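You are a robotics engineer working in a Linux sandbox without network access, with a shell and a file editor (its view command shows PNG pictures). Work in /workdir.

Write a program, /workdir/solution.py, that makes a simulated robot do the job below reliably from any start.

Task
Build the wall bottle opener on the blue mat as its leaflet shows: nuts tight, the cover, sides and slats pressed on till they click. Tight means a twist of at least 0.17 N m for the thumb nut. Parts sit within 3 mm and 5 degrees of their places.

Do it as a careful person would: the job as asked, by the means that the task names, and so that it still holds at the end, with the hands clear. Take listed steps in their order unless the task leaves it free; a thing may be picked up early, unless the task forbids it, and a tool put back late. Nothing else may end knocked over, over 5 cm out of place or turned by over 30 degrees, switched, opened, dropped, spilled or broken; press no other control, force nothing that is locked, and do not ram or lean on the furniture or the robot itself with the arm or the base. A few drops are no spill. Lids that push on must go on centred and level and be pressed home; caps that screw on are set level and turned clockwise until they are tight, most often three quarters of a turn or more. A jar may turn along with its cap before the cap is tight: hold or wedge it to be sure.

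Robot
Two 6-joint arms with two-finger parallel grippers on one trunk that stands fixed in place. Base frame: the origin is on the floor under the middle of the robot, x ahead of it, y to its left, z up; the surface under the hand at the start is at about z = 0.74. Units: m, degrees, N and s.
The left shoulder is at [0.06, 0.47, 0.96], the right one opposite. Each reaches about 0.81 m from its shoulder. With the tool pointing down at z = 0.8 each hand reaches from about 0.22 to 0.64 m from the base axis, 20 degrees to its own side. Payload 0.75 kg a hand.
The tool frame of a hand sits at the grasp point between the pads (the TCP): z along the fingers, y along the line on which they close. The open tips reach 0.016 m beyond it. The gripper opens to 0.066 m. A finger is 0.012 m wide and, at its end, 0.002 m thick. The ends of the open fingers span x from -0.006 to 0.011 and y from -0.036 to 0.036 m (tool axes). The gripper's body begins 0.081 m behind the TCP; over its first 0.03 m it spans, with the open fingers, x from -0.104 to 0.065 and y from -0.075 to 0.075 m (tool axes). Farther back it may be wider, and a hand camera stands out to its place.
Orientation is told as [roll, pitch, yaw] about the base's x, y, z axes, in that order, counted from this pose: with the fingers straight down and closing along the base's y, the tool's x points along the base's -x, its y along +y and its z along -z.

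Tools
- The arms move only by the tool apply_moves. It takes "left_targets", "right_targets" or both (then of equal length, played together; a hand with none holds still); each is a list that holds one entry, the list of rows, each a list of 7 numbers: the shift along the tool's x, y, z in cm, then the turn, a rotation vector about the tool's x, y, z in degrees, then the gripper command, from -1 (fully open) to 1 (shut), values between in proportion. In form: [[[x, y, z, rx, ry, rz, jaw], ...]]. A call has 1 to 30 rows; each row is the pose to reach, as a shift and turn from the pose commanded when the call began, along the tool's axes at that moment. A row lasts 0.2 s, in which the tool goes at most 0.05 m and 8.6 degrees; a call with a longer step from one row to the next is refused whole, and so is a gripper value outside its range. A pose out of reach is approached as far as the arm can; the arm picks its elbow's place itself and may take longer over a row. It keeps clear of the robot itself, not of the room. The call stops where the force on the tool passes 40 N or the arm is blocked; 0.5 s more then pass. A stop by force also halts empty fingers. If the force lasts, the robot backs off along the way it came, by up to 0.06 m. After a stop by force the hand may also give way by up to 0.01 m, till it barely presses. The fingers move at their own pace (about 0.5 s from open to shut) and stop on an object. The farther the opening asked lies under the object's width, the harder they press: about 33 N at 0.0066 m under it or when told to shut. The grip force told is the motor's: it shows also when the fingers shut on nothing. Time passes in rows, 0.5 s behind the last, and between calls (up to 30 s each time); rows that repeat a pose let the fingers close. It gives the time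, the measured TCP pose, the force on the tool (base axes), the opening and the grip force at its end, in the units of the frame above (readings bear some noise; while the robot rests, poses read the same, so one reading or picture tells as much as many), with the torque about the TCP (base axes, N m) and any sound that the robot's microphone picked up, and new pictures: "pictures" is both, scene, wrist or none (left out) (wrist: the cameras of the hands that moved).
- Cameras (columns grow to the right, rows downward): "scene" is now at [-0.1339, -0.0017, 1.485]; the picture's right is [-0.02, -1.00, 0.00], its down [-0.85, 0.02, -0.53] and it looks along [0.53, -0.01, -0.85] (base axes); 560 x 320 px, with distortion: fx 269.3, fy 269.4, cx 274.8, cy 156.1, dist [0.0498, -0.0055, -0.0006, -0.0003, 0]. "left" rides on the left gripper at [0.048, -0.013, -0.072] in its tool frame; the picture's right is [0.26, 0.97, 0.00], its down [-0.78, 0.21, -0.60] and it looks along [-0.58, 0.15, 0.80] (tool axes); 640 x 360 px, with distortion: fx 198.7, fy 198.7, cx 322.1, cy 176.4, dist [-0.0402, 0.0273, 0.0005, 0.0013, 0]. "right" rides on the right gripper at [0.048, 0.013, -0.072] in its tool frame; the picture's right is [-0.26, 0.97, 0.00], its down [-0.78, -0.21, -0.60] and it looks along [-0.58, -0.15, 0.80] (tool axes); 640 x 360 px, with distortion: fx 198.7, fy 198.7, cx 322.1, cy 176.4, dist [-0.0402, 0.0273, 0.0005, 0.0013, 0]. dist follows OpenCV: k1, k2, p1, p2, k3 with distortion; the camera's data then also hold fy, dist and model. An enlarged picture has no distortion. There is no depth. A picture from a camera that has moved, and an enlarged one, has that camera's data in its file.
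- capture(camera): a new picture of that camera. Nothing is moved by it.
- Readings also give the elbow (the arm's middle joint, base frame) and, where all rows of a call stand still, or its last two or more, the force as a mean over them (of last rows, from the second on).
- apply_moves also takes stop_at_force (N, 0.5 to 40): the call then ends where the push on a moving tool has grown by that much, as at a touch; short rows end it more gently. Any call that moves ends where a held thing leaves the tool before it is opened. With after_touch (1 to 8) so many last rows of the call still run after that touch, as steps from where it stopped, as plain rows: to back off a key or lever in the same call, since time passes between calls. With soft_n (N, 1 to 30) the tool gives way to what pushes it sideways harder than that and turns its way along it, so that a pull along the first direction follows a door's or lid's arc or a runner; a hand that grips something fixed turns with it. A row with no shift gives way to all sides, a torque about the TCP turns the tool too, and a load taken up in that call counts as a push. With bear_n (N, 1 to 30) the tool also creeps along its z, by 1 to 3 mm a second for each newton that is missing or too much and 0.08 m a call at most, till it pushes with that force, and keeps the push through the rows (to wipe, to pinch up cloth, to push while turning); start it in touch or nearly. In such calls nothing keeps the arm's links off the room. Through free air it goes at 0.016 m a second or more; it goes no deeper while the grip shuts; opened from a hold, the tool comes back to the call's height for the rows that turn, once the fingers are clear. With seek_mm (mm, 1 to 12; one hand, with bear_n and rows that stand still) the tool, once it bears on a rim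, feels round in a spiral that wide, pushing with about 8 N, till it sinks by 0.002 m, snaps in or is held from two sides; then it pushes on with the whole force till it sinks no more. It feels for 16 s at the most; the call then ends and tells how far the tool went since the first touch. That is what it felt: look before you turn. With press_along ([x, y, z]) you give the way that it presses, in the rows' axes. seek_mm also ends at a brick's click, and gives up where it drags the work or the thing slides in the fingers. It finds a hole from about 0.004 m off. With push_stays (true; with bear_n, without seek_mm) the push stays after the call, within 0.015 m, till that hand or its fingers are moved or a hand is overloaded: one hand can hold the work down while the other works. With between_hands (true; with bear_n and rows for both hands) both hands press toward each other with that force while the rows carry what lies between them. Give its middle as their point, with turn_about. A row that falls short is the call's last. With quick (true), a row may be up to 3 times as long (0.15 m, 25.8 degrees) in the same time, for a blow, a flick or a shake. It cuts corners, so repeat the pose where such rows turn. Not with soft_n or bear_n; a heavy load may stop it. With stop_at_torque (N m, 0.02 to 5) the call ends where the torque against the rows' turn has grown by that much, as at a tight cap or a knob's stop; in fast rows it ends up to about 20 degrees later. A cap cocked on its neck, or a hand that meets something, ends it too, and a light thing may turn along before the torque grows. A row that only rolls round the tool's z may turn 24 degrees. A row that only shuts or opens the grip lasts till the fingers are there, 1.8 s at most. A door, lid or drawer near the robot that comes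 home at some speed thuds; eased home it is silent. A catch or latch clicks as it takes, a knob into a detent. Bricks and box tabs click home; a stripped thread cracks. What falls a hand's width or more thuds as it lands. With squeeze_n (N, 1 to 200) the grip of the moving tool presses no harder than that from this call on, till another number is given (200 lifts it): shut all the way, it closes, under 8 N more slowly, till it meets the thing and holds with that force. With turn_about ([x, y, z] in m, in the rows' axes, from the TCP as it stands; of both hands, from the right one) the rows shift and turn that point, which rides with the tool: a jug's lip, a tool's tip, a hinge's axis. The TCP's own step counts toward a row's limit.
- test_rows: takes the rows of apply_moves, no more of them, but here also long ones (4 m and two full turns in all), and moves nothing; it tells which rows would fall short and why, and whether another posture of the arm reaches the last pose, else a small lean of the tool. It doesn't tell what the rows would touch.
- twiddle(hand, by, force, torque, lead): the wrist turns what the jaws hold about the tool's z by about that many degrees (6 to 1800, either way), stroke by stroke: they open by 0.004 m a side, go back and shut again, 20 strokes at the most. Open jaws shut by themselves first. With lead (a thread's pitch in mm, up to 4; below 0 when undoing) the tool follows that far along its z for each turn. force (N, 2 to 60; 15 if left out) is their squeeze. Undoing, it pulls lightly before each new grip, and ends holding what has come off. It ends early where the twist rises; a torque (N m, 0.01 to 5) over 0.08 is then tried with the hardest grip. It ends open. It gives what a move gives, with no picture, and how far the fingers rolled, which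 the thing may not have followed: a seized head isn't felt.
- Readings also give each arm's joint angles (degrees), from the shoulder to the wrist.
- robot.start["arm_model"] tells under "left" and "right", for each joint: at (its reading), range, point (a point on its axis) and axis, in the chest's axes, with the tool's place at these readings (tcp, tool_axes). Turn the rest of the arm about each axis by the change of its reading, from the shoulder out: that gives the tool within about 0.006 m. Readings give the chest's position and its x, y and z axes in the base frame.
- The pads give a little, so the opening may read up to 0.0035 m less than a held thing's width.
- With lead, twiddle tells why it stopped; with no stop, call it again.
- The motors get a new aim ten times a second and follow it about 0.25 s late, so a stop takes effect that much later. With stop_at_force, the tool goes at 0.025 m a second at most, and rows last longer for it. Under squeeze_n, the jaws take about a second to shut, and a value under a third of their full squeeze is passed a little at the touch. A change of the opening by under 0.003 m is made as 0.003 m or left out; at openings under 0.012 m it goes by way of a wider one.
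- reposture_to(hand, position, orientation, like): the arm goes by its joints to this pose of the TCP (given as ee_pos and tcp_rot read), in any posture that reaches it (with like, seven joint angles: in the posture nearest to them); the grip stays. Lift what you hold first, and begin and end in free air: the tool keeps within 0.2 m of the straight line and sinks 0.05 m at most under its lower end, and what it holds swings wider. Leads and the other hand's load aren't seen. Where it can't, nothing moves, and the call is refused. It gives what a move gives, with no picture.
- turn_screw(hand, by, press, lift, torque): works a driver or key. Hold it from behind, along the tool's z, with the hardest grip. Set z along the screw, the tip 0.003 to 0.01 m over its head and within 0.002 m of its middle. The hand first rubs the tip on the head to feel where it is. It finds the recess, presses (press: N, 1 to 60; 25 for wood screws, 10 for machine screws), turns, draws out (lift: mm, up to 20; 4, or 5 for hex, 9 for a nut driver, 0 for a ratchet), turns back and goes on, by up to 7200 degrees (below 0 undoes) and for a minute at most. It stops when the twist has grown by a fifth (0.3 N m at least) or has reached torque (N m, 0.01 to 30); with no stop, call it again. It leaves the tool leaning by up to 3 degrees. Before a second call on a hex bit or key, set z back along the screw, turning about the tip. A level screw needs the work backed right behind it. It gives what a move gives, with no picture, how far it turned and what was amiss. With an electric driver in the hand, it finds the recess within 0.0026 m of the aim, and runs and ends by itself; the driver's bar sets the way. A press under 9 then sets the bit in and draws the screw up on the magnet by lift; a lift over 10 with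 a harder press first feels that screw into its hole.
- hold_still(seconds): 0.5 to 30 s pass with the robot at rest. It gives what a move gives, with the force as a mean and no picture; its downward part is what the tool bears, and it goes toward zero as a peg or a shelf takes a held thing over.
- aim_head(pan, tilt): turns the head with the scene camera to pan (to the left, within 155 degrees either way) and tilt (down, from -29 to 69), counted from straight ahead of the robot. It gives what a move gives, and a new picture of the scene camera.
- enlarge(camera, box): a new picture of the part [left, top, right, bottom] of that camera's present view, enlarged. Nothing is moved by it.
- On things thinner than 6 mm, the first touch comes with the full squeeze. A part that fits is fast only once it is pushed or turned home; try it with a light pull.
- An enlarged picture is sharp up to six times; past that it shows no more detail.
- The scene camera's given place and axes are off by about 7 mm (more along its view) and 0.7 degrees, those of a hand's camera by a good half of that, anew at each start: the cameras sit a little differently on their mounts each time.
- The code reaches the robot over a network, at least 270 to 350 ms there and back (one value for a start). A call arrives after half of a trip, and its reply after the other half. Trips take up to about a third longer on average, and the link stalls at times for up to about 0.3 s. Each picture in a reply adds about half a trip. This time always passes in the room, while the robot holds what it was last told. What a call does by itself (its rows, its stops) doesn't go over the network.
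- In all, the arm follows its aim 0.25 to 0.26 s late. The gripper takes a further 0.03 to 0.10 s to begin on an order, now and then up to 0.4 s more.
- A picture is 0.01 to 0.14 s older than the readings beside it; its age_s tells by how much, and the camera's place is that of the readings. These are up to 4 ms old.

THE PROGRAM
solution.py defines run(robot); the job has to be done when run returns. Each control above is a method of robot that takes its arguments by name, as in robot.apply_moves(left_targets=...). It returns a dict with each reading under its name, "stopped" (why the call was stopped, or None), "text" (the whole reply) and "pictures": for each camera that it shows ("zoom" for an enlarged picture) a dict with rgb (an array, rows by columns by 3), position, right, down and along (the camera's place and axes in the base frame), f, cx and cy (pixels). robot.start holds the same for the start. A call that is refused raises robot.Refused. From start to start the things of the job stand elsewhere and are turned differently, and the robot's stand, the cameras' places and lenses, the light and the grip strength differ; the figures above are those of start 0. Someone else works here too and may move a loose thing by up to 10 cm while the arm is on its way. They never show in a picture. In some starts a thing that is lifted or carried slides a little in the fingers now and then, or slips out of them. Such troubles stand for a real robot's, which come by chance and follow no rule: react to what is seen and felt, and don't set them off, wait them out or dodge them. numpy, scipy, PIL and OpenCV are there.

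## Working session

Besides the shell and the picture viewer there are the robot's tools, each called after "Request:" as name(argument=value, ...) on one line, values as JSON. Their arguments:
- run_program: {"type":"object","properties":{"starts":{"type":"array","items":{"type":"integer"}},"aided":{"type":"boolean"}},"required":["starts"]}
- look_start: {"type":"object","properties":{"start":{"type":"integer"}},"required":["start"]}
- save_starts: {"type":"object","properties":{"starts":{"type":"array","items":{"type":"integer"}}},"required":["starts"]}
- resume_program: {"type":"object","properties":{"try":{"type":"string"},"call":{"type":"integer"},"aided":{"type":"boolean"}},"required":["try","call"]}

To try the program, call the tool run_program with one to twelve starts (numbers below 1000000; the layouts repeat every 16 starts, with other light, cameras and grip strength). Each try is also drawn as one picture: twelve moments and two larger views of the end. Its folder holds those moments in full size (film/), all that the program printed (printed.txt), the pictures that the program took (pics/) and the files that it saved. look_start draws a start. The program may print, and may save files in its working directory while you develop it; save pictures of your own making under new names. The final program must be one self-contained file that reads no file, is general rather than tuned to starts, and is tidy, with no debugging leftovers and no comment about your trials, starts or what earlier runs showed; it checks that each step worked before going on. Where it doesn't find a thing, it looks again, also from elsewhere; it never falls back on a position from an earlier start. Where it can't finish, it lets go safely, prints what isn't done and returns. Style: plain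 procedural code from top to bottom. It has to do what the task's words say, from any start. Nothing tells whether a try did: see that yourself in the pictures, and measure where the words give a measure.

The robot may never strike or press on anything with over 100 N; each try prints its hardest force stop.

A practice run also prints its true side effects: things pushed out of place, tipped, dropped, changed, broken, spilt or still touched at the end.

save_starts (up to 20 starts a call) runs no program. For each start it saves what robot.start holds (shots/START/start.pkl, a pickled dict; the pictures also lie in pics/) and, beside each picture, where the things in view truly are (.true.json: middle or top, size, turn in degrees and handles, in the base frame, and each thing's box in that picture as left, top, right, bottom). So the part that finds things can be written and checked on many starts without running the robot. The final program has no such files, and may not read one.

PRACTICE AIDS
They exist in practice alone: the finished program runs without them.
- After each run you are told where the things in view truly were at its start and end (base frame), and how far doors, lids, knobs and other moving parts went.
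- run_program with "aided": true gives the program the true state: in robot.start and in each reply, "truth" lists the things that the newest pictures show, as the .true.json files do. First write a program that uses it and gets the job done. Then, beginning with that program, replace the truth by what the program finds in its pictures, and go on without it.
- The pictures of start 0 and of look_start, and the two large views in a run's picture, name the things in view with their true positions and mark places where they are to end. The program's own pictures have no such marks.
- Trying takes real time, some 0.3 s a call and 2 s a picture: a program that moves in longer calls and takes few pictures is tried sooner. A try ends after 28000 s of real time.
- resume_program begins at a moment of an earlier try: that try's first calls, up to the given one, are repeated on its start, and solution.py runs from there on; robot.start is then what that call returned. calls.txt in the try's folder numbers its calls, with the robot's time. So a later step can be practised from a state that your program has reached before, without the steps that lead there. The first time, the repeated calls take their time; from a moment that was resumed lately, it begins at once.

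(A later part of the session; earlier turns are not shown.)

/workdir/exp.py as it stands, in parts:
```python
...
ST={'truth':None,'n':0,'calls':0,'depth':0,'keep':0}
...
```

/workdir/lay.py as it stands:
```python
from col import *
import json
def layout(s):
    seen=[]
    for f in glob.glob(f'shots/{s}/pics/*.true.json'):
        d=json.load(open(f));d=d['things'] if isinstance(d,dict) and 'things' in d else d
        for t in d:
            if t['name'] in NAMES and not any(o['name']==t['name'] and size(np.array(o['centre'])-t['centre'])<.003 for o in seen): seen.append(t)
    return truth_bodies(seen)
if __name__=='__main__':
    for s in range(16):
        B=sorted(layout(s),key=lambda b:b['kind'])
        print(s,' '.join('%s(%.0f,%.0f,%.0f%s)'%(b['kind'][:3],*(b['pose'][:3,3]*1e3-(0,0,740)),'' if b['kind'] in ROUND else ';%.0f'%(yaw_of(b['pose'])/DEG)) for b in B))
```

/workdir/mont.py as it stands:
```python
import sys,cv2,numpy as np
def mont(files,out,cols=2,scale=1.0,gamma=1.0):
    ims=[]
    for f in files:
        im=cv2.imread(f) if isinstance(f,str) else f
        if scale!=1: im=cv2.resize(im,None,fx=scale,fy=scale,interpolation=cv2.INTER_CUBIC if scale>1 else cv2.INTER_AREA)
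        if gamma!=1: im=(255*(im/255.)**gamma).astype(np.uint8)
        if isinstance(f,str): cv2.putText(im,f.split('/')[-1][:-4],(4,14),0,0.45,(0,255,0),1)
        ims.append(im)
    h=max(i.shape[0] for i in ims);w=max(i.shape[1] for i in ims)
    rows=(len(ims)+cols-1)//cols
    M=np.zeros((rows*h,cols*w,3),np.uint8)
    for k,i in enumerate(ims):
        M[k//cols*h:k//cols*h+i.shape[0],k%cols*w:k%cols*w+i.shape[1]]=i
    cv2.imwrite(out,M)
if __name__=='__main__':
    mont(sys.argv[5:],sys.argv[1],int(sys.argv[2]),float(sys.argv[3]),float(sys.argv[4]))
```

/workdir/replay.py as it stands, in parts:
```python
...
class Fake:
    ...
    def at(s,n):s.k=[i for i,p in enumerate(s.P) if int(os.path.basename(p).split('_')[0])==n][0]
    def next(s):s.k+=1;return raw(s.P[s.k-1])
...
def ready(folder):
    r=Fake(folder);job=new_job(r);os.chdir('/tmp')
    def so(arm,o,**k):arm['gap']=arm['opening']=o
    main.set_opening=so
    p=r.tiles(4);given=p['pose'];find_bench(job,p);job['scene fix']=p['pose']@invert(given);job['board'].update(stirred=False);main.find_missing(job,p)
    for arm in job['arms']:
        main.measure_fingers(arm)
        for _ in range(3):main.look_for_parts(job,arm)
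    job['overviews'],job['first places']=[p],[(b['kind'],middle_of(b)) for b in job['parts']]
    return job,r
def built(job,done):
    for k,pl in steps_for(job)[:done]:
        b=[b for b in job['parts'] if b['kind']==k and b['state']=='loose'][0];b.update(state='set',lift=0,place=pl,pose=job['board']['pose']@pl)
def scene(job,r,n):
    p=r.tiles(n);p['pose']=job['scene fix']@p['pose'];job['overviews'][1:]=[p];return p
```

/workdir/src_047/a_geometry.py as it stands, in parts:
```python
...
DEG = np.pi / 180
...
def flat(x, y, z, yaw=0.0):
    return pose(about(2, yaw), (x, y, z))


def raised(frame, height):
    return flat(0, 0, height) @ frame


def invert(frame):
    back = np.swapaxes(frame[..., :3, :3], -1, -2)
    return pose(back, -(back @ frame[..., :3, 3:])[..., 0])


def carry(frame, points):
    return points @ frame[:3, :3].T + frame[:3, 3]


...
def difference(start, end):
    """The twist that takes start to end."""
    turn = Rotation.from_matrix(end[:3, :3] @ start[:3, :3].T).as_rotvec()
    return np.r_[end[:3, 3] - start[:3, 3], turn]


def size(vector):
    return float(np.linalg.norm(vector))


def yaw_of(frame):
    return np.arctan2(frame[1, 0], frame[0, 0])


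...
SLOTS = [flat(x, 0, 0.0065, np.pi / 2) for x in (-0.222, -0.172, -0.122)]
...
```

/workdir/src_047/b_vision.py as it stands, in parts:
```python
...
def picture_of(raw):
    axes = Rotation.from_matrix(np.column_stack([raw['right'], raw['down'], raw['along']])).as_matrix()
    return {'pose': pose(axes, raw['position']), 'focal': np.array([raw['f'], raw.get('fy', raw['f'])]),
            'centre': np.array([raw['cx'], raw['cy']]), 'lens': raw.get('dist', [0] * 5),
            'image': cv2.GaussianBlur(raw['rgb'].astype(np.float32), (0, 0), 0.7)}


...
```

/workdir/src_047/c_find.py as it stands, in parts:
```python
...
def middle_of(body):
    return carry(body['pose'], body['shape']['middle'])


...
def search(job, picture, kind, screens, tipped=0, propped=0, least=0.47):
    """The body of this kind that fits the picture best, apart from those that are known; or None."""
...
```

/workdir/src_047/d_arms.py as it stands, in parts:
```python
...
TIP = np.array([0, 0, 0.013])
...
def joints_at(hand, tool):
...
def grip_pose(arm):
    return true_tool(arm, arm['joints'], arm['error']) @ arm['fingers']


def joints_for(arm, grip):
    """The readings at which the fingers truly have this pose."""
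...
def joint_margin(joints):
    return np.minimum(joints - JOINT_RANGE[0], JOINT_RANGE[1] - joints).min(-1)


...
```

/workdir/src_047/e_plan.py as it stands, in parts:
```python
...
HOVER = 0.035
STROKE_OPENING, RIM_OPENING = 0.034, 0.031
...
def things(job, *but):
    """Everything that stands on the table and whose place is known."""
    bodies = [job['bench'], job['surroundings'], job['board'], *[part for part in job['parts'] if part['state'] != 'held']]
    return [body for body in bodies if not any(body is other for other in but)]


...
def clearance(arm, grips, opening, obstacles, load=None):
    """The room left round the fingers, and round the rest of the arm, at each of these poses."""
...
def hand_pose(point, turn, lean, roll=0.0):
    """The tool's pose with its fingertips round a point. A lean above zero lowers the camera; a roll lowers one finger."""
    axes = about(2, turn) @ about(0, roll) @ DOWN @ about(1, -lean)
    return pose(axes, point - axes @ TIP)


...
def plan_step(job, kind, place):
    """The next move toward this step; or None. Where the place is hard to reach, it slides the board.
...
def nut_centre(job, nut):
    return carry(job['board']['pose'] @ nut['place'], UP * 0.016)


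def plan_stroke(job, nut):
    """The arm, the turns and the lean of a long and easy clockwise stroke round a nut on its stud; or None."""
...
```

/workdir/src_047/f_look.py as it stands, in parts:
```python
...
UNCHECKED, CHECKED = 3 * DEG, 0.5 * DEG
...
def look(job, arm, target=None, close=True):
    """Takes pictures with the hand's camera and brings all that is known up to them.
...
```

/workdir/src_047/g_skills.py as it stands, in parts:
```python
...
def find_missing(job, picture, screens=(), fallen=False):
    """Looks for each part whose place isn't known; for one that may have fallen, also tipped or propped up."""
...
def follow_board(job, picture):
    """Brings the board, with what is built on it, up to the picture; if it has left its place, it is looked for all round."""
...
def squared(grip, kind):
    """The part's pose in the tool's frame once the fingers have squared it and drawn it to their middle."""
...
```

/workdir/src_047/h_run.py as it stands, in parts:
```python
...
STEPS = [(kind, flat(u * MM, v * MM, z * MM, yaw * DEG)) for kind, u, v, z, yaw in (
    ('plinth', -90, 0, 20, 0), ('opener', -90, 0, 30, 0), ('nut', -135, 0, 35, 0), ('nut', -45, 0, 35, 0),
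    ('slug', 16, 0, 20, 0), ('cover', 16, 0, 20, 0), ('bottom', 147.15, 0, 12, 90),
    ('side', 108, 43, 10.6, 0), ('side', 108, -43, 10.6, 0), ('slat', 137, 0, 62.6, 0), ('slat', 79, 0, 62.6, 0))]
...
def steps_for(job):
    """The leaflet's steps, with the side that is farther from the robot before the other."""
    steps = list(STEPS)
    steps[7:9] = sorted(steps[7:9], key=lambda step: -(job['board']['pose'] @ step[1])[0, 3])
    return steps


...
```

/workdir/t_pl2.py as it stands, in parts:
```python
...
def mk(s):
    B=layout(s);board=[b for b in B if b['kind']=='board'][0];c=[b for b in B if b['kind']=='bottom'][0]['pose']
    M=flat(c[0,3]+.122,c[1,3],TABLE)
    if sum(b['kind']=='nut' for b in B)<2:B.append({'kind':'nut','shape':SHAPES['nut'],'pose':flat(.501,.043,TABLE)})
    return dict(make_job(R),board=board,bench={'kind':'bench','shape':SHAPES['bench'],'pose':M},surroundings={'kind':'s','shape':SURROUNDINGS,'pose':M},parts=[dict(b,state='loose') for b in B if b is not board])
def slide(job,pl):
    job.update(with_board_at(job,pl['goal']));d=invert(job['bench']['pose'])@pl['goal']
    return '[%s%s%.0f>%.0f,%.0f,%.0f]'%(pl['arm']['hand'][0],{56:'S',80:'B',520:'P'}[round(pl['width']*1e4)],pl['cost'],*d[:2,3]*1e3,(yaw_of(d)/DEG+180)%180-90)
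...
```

View /tmp/m.jpg

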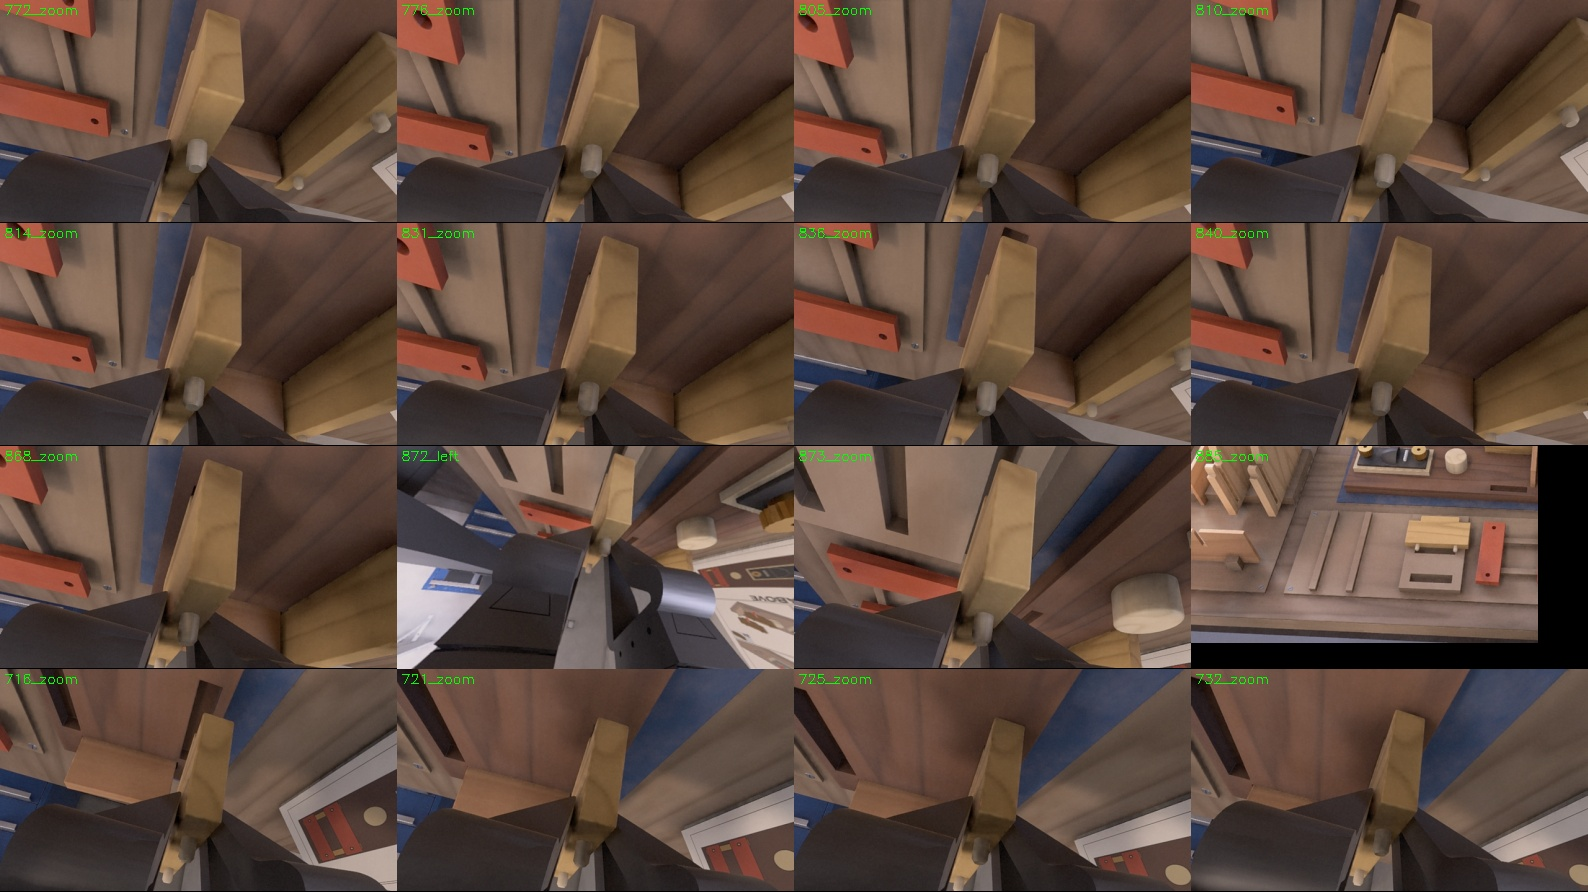

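```bash
cd /workdir && export PYTHONPATH=.:$PYTHONPATH OMP_NUM_THREADS=1 && cat t_pl2.py | head -40; cat > t_171.py <<'E'
from replay import *
job,r=ready('runs/047_start171');built(job,8);p=scene(job,r,883);follow_board(job,p);arm=job['arms'][0]
print(job['board']['pose'][:3,3]*1e3,yaw_of(job['board']['pose'])/DEG)
b=[b for b in job['parts'] if b['kind']=='side' and b['state']=='loose'][0]
b['pose']=job['bench']['pose']@min(SLOTS,key=lambda s:s[0,3])
arm['gap']=.066;r.at(757);main.look(job,arm,job['board'],False)
place=steps_for(job)[8][1]
arm['gap']=.026;r.at(762);main.look(job,arm,b);ims=[cv2.imread('L%03d.jpg'%ST['n'])]
g=raised(grip_pose(arm),-HOVER);grip=squared(invert(g)@b['pose'],'side');print('tip in part',carry(invert(grip),TIP)*1e3)
cands=[place,place@flat(0,0,0,np.pi)]
arm.update(held=b,gap=.011);b.update(state='held',grip=grip,width=.012)
r.at(771);pp=picture_of(r.next());arm['joints']=joints_at('left',pp['pose']@invert(arm['mount']))
b['place']=min(cands,key=lambda c:size(difference(job['board']['pose']@c,grip_pose(arm)@grip)[3:]))
for n in(771,775,804,809,813,830,835,839,867,872):
    r.at(n);job['board']['stirred']=n in(804,830,867);main.look(job,arm);print(n,'tip in part',carry(invert(b['grip']),TIP)*1e3,'grip rot',Rotation.from_matrix(b['grip'][:3,:3]@grip[:3,:3].T).as_rotvec(degrees=True),'joints',arm['joints']/DEG)
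    ims.append(cv2.imread('L%03d.jpg'%ST['n']))
pickle.dump(ims,open('/tmp/ims.pkl','wb'))
cv2.imwrite('/tmp/m.jpg',np.vstack([ims[i] for i in(1,3,4,10)]))
E
(time python3 t_171.py) 2>&1 | tail -n 32 > /tmp/171.txt &
cat > t_164.py <<'E'
from replay import *
job,r=ready('runs/047_start164');built(job,1);job['parts']=[b for b in job['parts'] if b['kind']!='opener']
for n in(119,205,216):
    p=scene(job,r,n);follow_board(job,p);print(n,job['board']['pose'][:3,3]*1e3,yaw_of(job['board']['pose'])/DEG)
    for pr in(0,4,12):
        f=search(job,p,'opener',things(job),0,pr,0.3);print(pr,f and (round(f['merit'],2),middle_of(f)*1e3,Rotation.from_matrix(f['pose'][:3,:3]).as_euler('xyz',degrees=True)))
main.find_missing(job,p,fallen=True);b=job['parts'][-1];arm=job['arms'][0];arm['gap']=.056;p0=b['pose'];ims=[]
pickle.dump((p0,),open('/tmp/164.pkl','wb'))
for n in(212,223,235):
    b.update(pose=p0,askew=UNCHECKED);r.at(n);o=main.look(job,arm,b);print(middle_of(b)*1e3,Rotation.from_matrix(b['pose'][:3,:3]).as_euler('xyz',degrees=True));ims.append(cv2.imread('L%03d.jpg'%ST['n']))
cv2.imwrite('/tmp/m2.jpg',np.vstack(ims))
E
sleep 1; sed -i "s#os.chdir('/tmp')#os.makedirs('/tmp/r%d'%os.getpid(),exist_ok=True);os.chdir('/tmp/r%d'%os.getpid())#" replay.py; (time python3 t_164.py) 2>&1 | tail -n 26; wait; cat /tmp/171.txt
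```

```text
from lay import *
import main,sys,time
class R: start=pickle.load(open('shots/0/start.pkl','rb'))
def mk(s):
    B=layout(s);board=[b for b in B if b['kind']=='board'][0];c=[b for b in B if b['kind']=='bottom'][0]['pose']
    M=flat(c[0,3]+.122,c[1,3],TABLE)
    if sum(b['kind']=='nut' for b in B)<2:B.append({'kind':'nut','shape':SHAPES['nut'],'pose':flat(.501,.043,TABLE)})
    return dict(make_job(R),board=board,bench={'kind':'bench','shape':SHAPES['bench'],'pose':M},surroundings={'kind':'s','shape':SURROUNDINGS,'pose':M},parts=[dict(b,state='loose') for b in B if b is not board])
def slide(job,pl):
    job.update(with_board_at(job,pl['goal']));d=invert(job['bench']['pose'])@pl['goal']
    return '[%s%s%.0f>%.0f,%.0f,%.0f]'%(pl['arm']['hand'][0],{56:'S',80:'B',520:'P'}[round(pl['width']*1e4)],pl['cost'],*d[:2,3]*1e3,(yaw_of(d)/DEG+180)%180-90)
def centre(job):
    o=''
    for i in range(4):
        pl=plan_centring(job)
        if pl is None:break
        o+=slide(job,pl)
    return o
def through(job):
    out=[];S=list(STEPS)
    if job['board']['pose'][0,1]<0:S[7],S[8]=S[8],S[7]
    for n,(k,place) in enumerate(S):
        o=centre(job) if n==8 else ''
        for i in range(5):
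            pl=plan_step(job,k,place)
            if pl is None:o+='---';p=[p for p in job['parts'] if p['kind']==k and p['state']=='loose'][0];p.update(pose=job['board']['pose']@place,state='set',place=place);break
            if pl['move']=='slide':o+=slide(job,pl);continue
            p=pl['part'];p['pose']=pl['goal']
            if pl['move']=='rest':o+='R';continue
            p.update(state='set',place=place);o+='%s%.0f'%(pl['arm']['hand'][0],pl['cost'])
            if k=='nut':a=plan_stroke(job,p);o+='~-' if a is None else '~%d'%((len(a[1])-1)//4)
            break
        out.append(o)
    return ' '.join(out)+centre(job)
if __name__=='__main__':
  for s in map(int,sys.argv[1:]):
    t=time.time();print(s,through(mk(s)),'%.0fs'%(time.time()-t),flush=True)
#0 L5 ok x1 m0.77 brd 0.82/406 cam 2.4/0.6 
#0 L6 ok x1 m0.77 brd 0.79/244 cam 0.6/0.3 
119 [578.6 -11.4 742.2] -87.76835174229808
0 (np.float64(0.64), array([523.3,  90.6, 772.8]), array([  0. ,   0. , -90.3]))
4 (np.float64(0.67), array([519.2,  90.4, 777. ]), array([  2.4,  -2. , -92.1]))
12 (np.float64(0.62), array([515.8,  90.4, 775.9]), array([ 14.4,   4.3, -85.9]))
205 [592.4  -8.7 742.2] -91.79462899297658
0 (np.float64(0.4), array([496.4, 134.8, 762.6]), array([ 0. ,  0. , -0.5]))
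4 (np.float64(0.39), array([494.3, 134.2, 767.7]), array([ 3.5, -2.7,  0.2]))
12 (np.float64(0.48), array([521.1,  62.8, 782. ]), array([-44.3,  -7.8,  95.2]))
216 [592.4  -8.7 742.2] -91.81452693371442
0 (np.float64(0.35), array([532. ,  51.5, 772.4]), array([ 0. ,  0. , 94.6]))
4 (np.float64(0.81), array([522. ,  95.2, 767.1]), array([ 32.5,   0.3, -90.8]))
12 (np.float64(0.5), array([524.9,  92.7, 774.8]), array([  54.8,  -10.6, -106.1]))
Traceback (most recent call last):
  File "/workdir/t_164.py", line 7, in <module>
    main.find_missing(job,p,fallen=True);b=job['parts'][-1];arm=job['arms'][0];arm['gap']=.056;p0=b['pose'];ims=[]
    ~~~~~~~~~~~~~~~~~^^^^^^^^^^^^^^^^^^^
  File "/workdir/exp.py", line 123, in find_missing
    pickle.dump(dict(pic=dict({k:picture[k] for k in('pose','focal','centre','lens')},image=cv2.imencode('.png',picture['image'].round().astype(np.uint8))[1]),bodies=[{k:x.get(k) for k in('kind','pose','state')} for x in things(job)],fingers=[(s['pose'],s['shape']) for s in screens],truth=ST['all'],missing=miss),open('F%03d.pkl'%ST['nf'],'wb'))
                                                                                                                                                                                                                                                                                                  ~~^^^^^^^
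KeyError: 'all'

real	0m25.757s
user	0m25.436s
sys	0m0.104s
#0 L3 ok x1 m0.77 brd 0.80/245 cam 3.0/0.7 
#0 L4 ok x5 m0.76 brd 0.82/143 cam 11.6/2.5 
#0 L5 ok x1 m0.75 brd 0.82/325 cam 2.4/0.6 
#0 L6 ok x1 m0.77 brd 0.77/271 cam 3.0/0.6 
[536.  149.4 742.1] -91.0275906466857
#0 L7 ok x1 m0.74 brd 0.80/124 cam 1.2/0.2 board 0.80/124 w0.50 
#0 L8 ok x5 m0.67 brd 0.76/84 cam 1.8/0.4 side 0.76/357 w0.68 
tip in part [ 1.3  0.  37.8]
#0 L9 ok x5 m0.71 brd 0.69/207 cam 1.0/0.3 side 0.64/548 w0.63  at [-2.6 -6.4 51.  -0.7  0.2 -0.6]
771 tip in part [-0.3  0.3 34.4] grip rot [ 0.5 -0.5  0.3] joints [-41.6  48.2  58.3 -16.1  60.8  65.2]
#0 L10 ok x5 m0.71 brd 0.73/226 cam 0.2/0.1 side 0.65/530 w0.62  at [ 2.9 -5.2 15.6 -0.2 -3.8 -0.2]
775 tip in part [-0.6  0.4 34.7] grip rot [ 0.7 -0.1  0.5] joints [-40.7  49.7  64.  -22.7  51.9  71.9]
#0 L11 ok x5 m0.68 brd 0.72/227 cam 0.4/0.1 side 0.65/527 w0.62  at [ 1.  -3.1  9.8 -1.2  0.2 -0.4]
804 tip in part [-0.6  0.4 34.6] grip rot [1.1 4.3 0.3] joints [-40.3  51.2  62.5 -23.6  52.4  72.5]
#0 L12 ok x5 m0.70 brd 0.70/240 cam 0.4/0.1 side 0.63/525 w0.61  at [-1.2 -4.5 55.8 -0.4 -0.2  0.1]
809 tip in part [-0.4  0.5 34.5] grip rot [ 1.4  4.4 -0. ] joints [-40.4  45.6  64.1 -22.   54.6  70.3]
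#0 L13 ok x5 m0.69 brd 0.72/224 cam 0.3/0.1 side 0.64/525 w0.60  at [ 3.6 -3.5 17.8  0.2 -4.3 -0.2]
813 tip in part [-0.5  0.4 34.5] grip rot [1.  4.4 0.4] joints [-39.4  48.4  68.2 -30.2  47.8  79.3]
#0 L14 ok x5 m0.70 brd 0.73/267 cam 0.5/0.1 side 0.65/529 w0.60  at [ 0.4 -0.6  9.1 -0.3 -2.1 -0.2]
830 tip in part [-0.5  0.4 34.5] grip rot [0.9 6.7 0.3] joints [-38.9  49.8  67.2 -31.   48.2  80.3]
#0 L15 ok x5 m0.69 brd 0.64/231 cam 0.2/0.1 side 0.64/531 w0.61  at [-1.2 -5.  45.2 -0.3  0.3  0.1]
835 tip in part [-0.5  0.3 34.5] grip rot [0.7 6.8 0.3] joints [-39.8  46.3  65.7 -25.5  52.8  73.4]
#0 L16 ok x5 m0.70 brd 0.72/219 cam 0.4/0.1 side 0.66/532 w0.62  at [ 4.4 -3.7 19.4 -0.2 -4.3  0.4]
839 tip in part [-0.4  0.1 34.4] grip rot [0.7 6.8 0.3] joints [-38.7  48.1  69.4 -34.3  47.2  82.5]
#0 L17 ok x5 m0.72 brd 0.79/267 cam 0.6/0.1 side 0.66/534 w0.62  at [ 2.8 -0.6  9.4 -0.8 -0.7 -0.3]
867 tip in part [-0.3  0.2 34.2] grip rot [ 0.8 10.2  0. ] joints [-38.4  50.3  67.1 -34.3  48.2  83.1]
#0 L18 ok x5 m0.72 brd 0.80/263 cam 1.0/0.3 side 0.70/534 w0.68 
872 tip in part [-0.4  0.1 34.4] grip rot [ 0.9 10.2  0.2] joints [-33.3  28.2 105.9 -46.9  37.6 103.1]

real	0m28.086s
user	0m27.593s
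sys	0m0.224s
```

View /tmp/m.jpg

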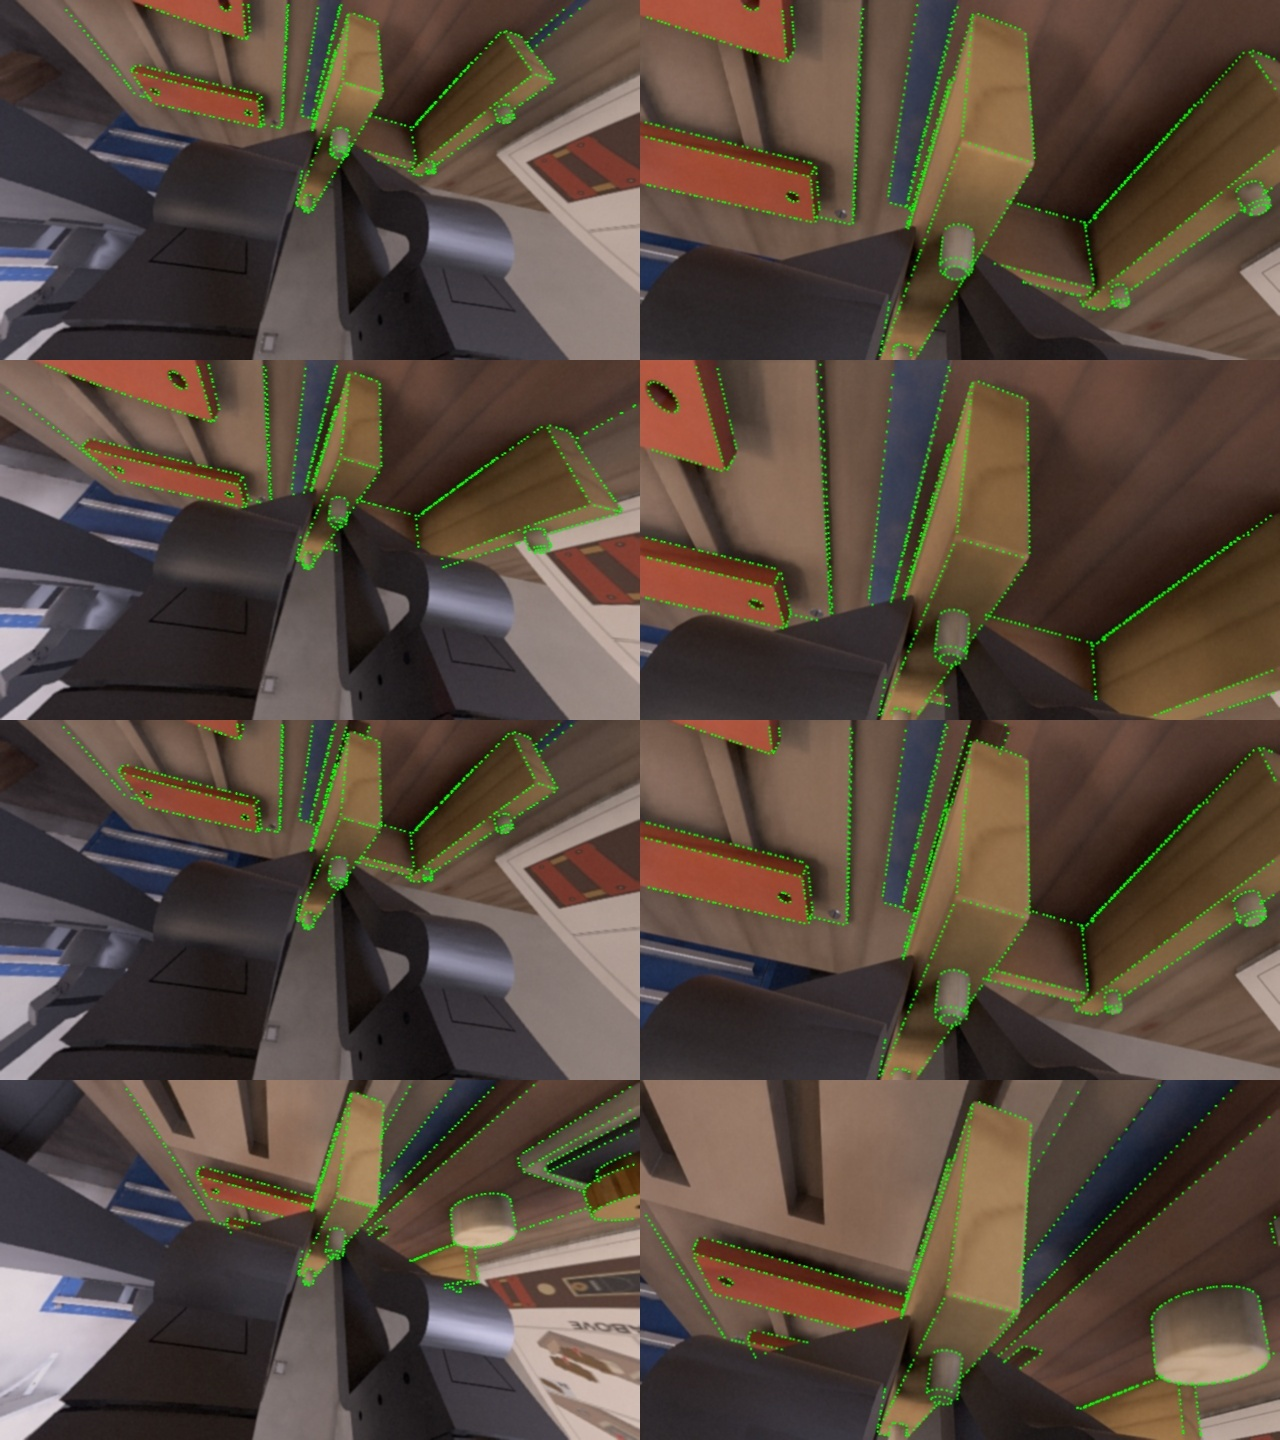

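View /tmp/m2.jpg

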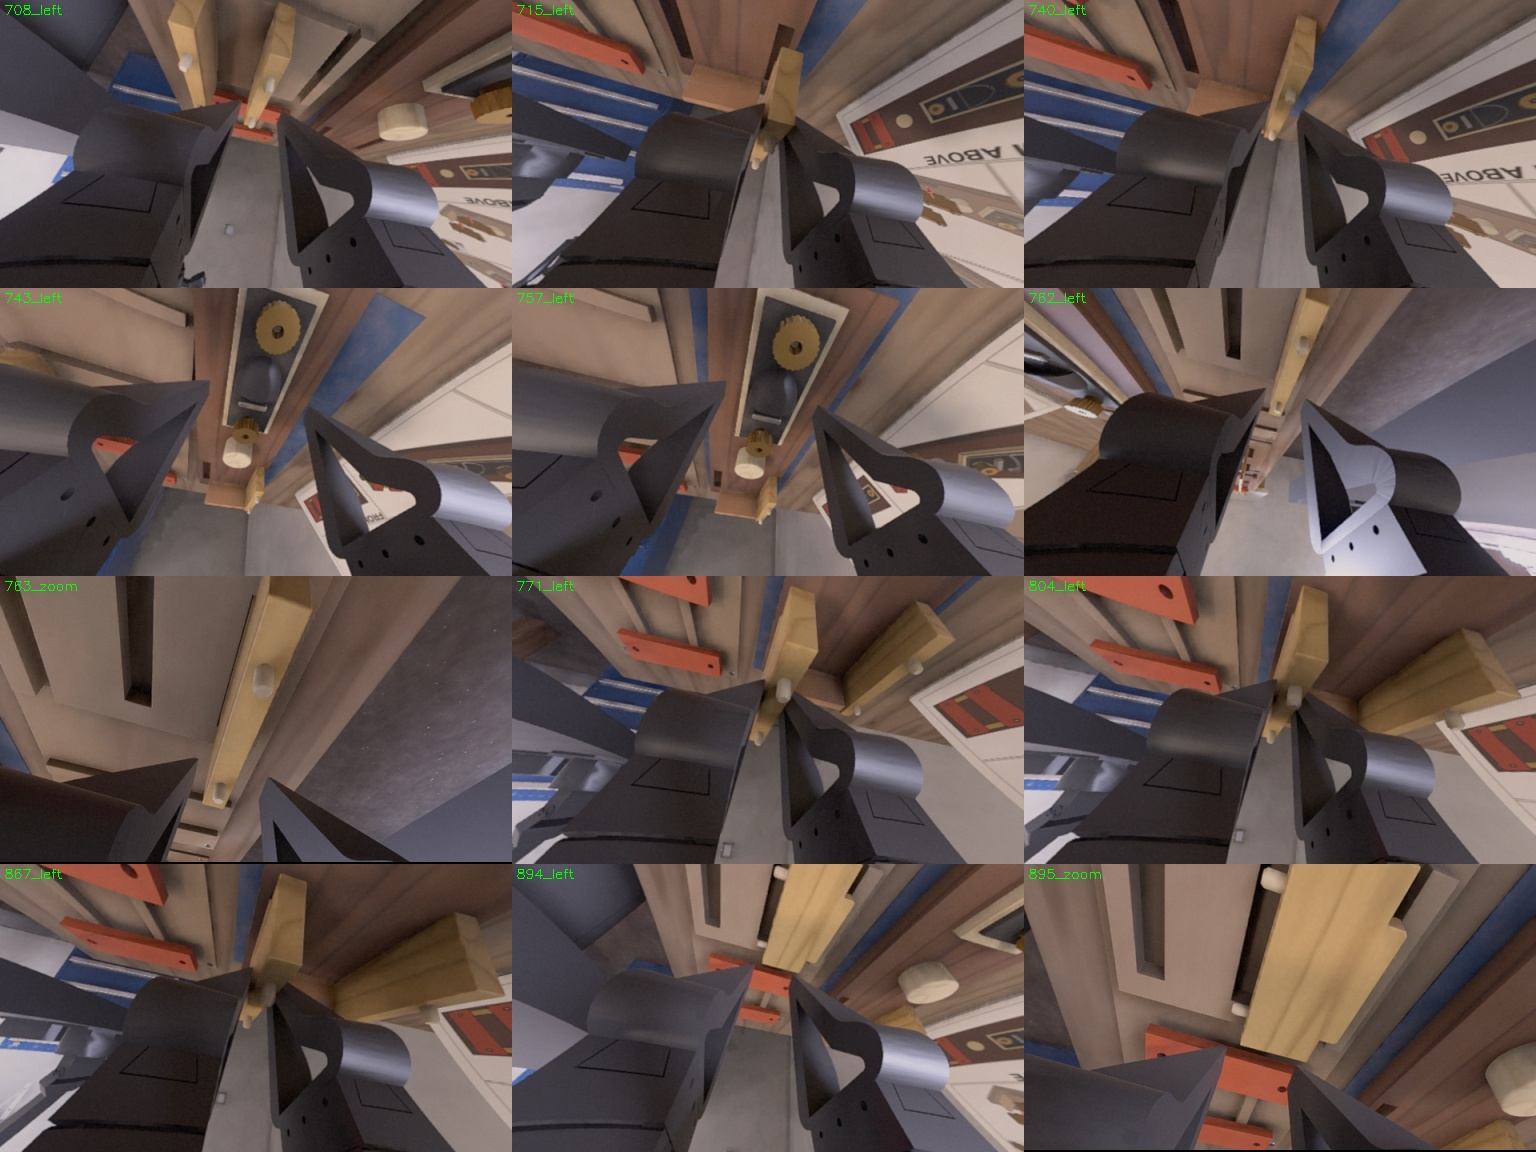

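```bash
cd /workdir && export PYTHONPATH=.:$PYTHONPATH OMP_NUM_THREADS=1 && grep -n "SLOTS" src/*.py; grep -n "def distance" -A22 src/*.py | cut -c1-170; cat ed.py; cat > t_st.py <<'E'
from t_pl2 import *
for s in map(int,sys.argv[1:]):
    job=mk(s);o=[]
    for k,place in STEPS[:4]:
        for i in range(4):
            pl=plan_step(job,k,place) if k!='nut' else None
            if pl is None or pl['move']!='slide':break
            slide(job,pl)
        p=[p for p in job['parts'] if p['kind']==k and p['state']=='loose'][0];p.update(pose=job['board']['pose']@place,state='set',place=place)
        if k=='nut':
            a=plan_stroke(job,p)
            if a is None:o.append('None');continue
            arm,turns,lean=a;g=hand_pose(nut_centre(job,p),turns,lean);f,r=clearance(arm,g,STROKE_OPENING,things(job,p))
            o.append('%s lean %.0f span %.0f from %.0f fing %.0f body %.0f margin %.0f'%(arm['hand'][0],lean/DEG,np.ptp(turns)/DEG,turns[0]/DEG,f.min()*1e3,r.min()*1e3,joint_margin(joints_for(arm,g)).min()/DEG))
    print(s,' | '.join(o),flush=True)
E
(python3 t_st.py 0 1 2 3 4 5 6 7 > /tmp/a.txt &  python3 t_st.py 8 9 10 11 12 13 14 15 > /tmp/b.txt; wait); cat /tmp/a.txt /tmp/b.txt; python3 mont.py /tmp/m.jpg 2 1.2 0.7 runs/047_start171/pics/763_zoom.png runs/047_start160/pics/$(ls runs/047_start160/pics | grep left.png | tail -n 1)
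```

```text
src/a_geometry.py:174:SLOTS = [flat(x, 0, 0.0065, np.pi / 2) for x in (-0.222, -0.172, -0.122)]
src/c_find.py:145:    return [job['bench']['pose'] @ slot @ lean for slot in SLOTS for lean in (np.eye(4), *leaning)]
src/e_plan.py:265:        spots = [('bench', slot) for slot in SLOTS]
src/a_geometry.py:266:def distance(points, bodies, limit=0.07):
src/a_geometry.py-267-    """How far each point is from the nearest body, up to the limit; below zero inside one."""
src/a_geometry.py-268-    every = points.reshape(-1, 3)
src/a_geometry.py-269-    out = np.full(len(every), limit)
src/a_geometry.py-270-    for body in bodies:
src/a_geometry.py-271-        local = carry(invert(body['pose']), every)
src/a_geometry.py-272-        shape = body['shape']
src/a_geometry.py-273-        around = np.nonzero(((local - shape['middle']) ** 2).sum(1) < (shape['radius'] + limit) ** 2)[0]
src/a_geometry.py-274-        local = local[around]
src/a_geometry.py-275-        for planes, low, high in shape['solids']:
src/a_geometry.py-276-            outside = np.linalg.norm(np.maximum(np.maximum(low - local, local - high), 0), axis=1)
src/a_geometry.py-277-            near = outside < out[around]
src/a_geometry.py-278-            depth = (local[near] @ planes[:, :3].T + planes[:, 3]).max(1)
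src/a_geometry.py-279-            depth = np.where(depth > 0, np.maximum(depth, outside[near]), depth)
src/a_geometry.py-280-            out[around[near]] = np.minimum(out[around[near]], depth)
src/a_geometry.py-281-    return out.reshape(points.shape[:-1])
src/a_geometry.py-282-
src/a_geometry.py-283-
def sub(p,*pairs):
    p='/workdir/src/'+p if '/' not in p else p
    s=open(p).read()
    for a,b in pairs:
        assert s.count(a)==1,(p,a,s.count(a))
        s=s.replace(a,b)
    open(p,'w').write(s)
def fn(p,name,new):
    import re
    p='/workdir/src/'+p;s=open(p).read()
    m=re.search(r'(?ms)^def %s\(.*?(?=^\S|\Z)'%name,s[:]) if 0 else None
    a=s.index('def %s('%name);m=re.search(r'\n\n\n(?=\S)|\n*\Z',s[a:]);b=a+m.start()
    s=s[:a]+new.strip('\n')+s[b:] if new else s[:a]+s[a+m.end():]
    open(p,'w').write(s)
0 l lean 10 span 150 from -310 fing 10 body 21 margin 17 | l lean 25 span 120 from -340 fing 4 body 27 margin 10
1 l lean 15 span 150 from -300 fing 10 body 25 margin 26 | l lean 15 span 150 from -290 fing 5 body 30 margin 13
2 l lean 15 span 120 from -320 fing 9 body 9 margin 7 | l lean 35 span 90 from -350 fing 4 body 14 margin 9
3 l lean 10 span 150 from -310 fing 10 body 21 margin 17 | l lean 25 span 120 from -340 fing 4 body 27 margin 10
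4 l lean 15 span 90 from -340 fing 9 body 17 margin 11 | l lean 40 span 90 from 0 fing 4 body 11 margin 5
5 l lean 15 span 150 from -300 fing 10 body 21 margin 17 | l lean 20 span 120 from -330 fing 5 body 30 margin 13
6 l lean 10 span 150 from -310 fing 10 body 21 margin 17 | l lean 25 span 120 from -340 fing 4 body 27 margin 10
7 l lean 10 span 150 from -310 fing 10 body 23 margin 12 | l lean 30 span 120 from -330 fing 4 body 27 margin 7
8 l lean 15 span 150 from -300 fing 10 body 25 margin 26 | l lean 15 span 150 from -290 fing 5 body 30 margin 13
9 l lean 10 span 150 from -310 fing 10 body 23 margin 12 | l lean 30 span 120 from -330 fing 4 body 27 margin 7
10 r lean 30 span 120 from -260 fing 9 body 30 margin 8 | r lean 40 span 90 from -270 fing 4 body 18 margin 4
11 l lean 15 span 150 from -300 fing 10 body 25 margin 26 | l lean 15 span 150 from -290 fing 5 body 30 margin 13
12 l lean 30 span 60 from 0 fing 9 body 9 margin 6 | r lean 25 span 90 from -270 fing 4 body 30 margin 10
13 l lean 10 span 150 from -310 fing 10 body 21 margin 17 | l lean 25 span 120 from -340 fing 4 body 27 margin 10
14 l lean 10 span 150 from -310 fing 10 body 21 margin 17 | l lean 25 span 120 from -340 fing 4 body 27 margin 10
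15 l lean 5 span 150 from -320 fing 10 body 17 margin 9 | l lean 30 span 90 from 0 fing 4 body 16 margin 8
```

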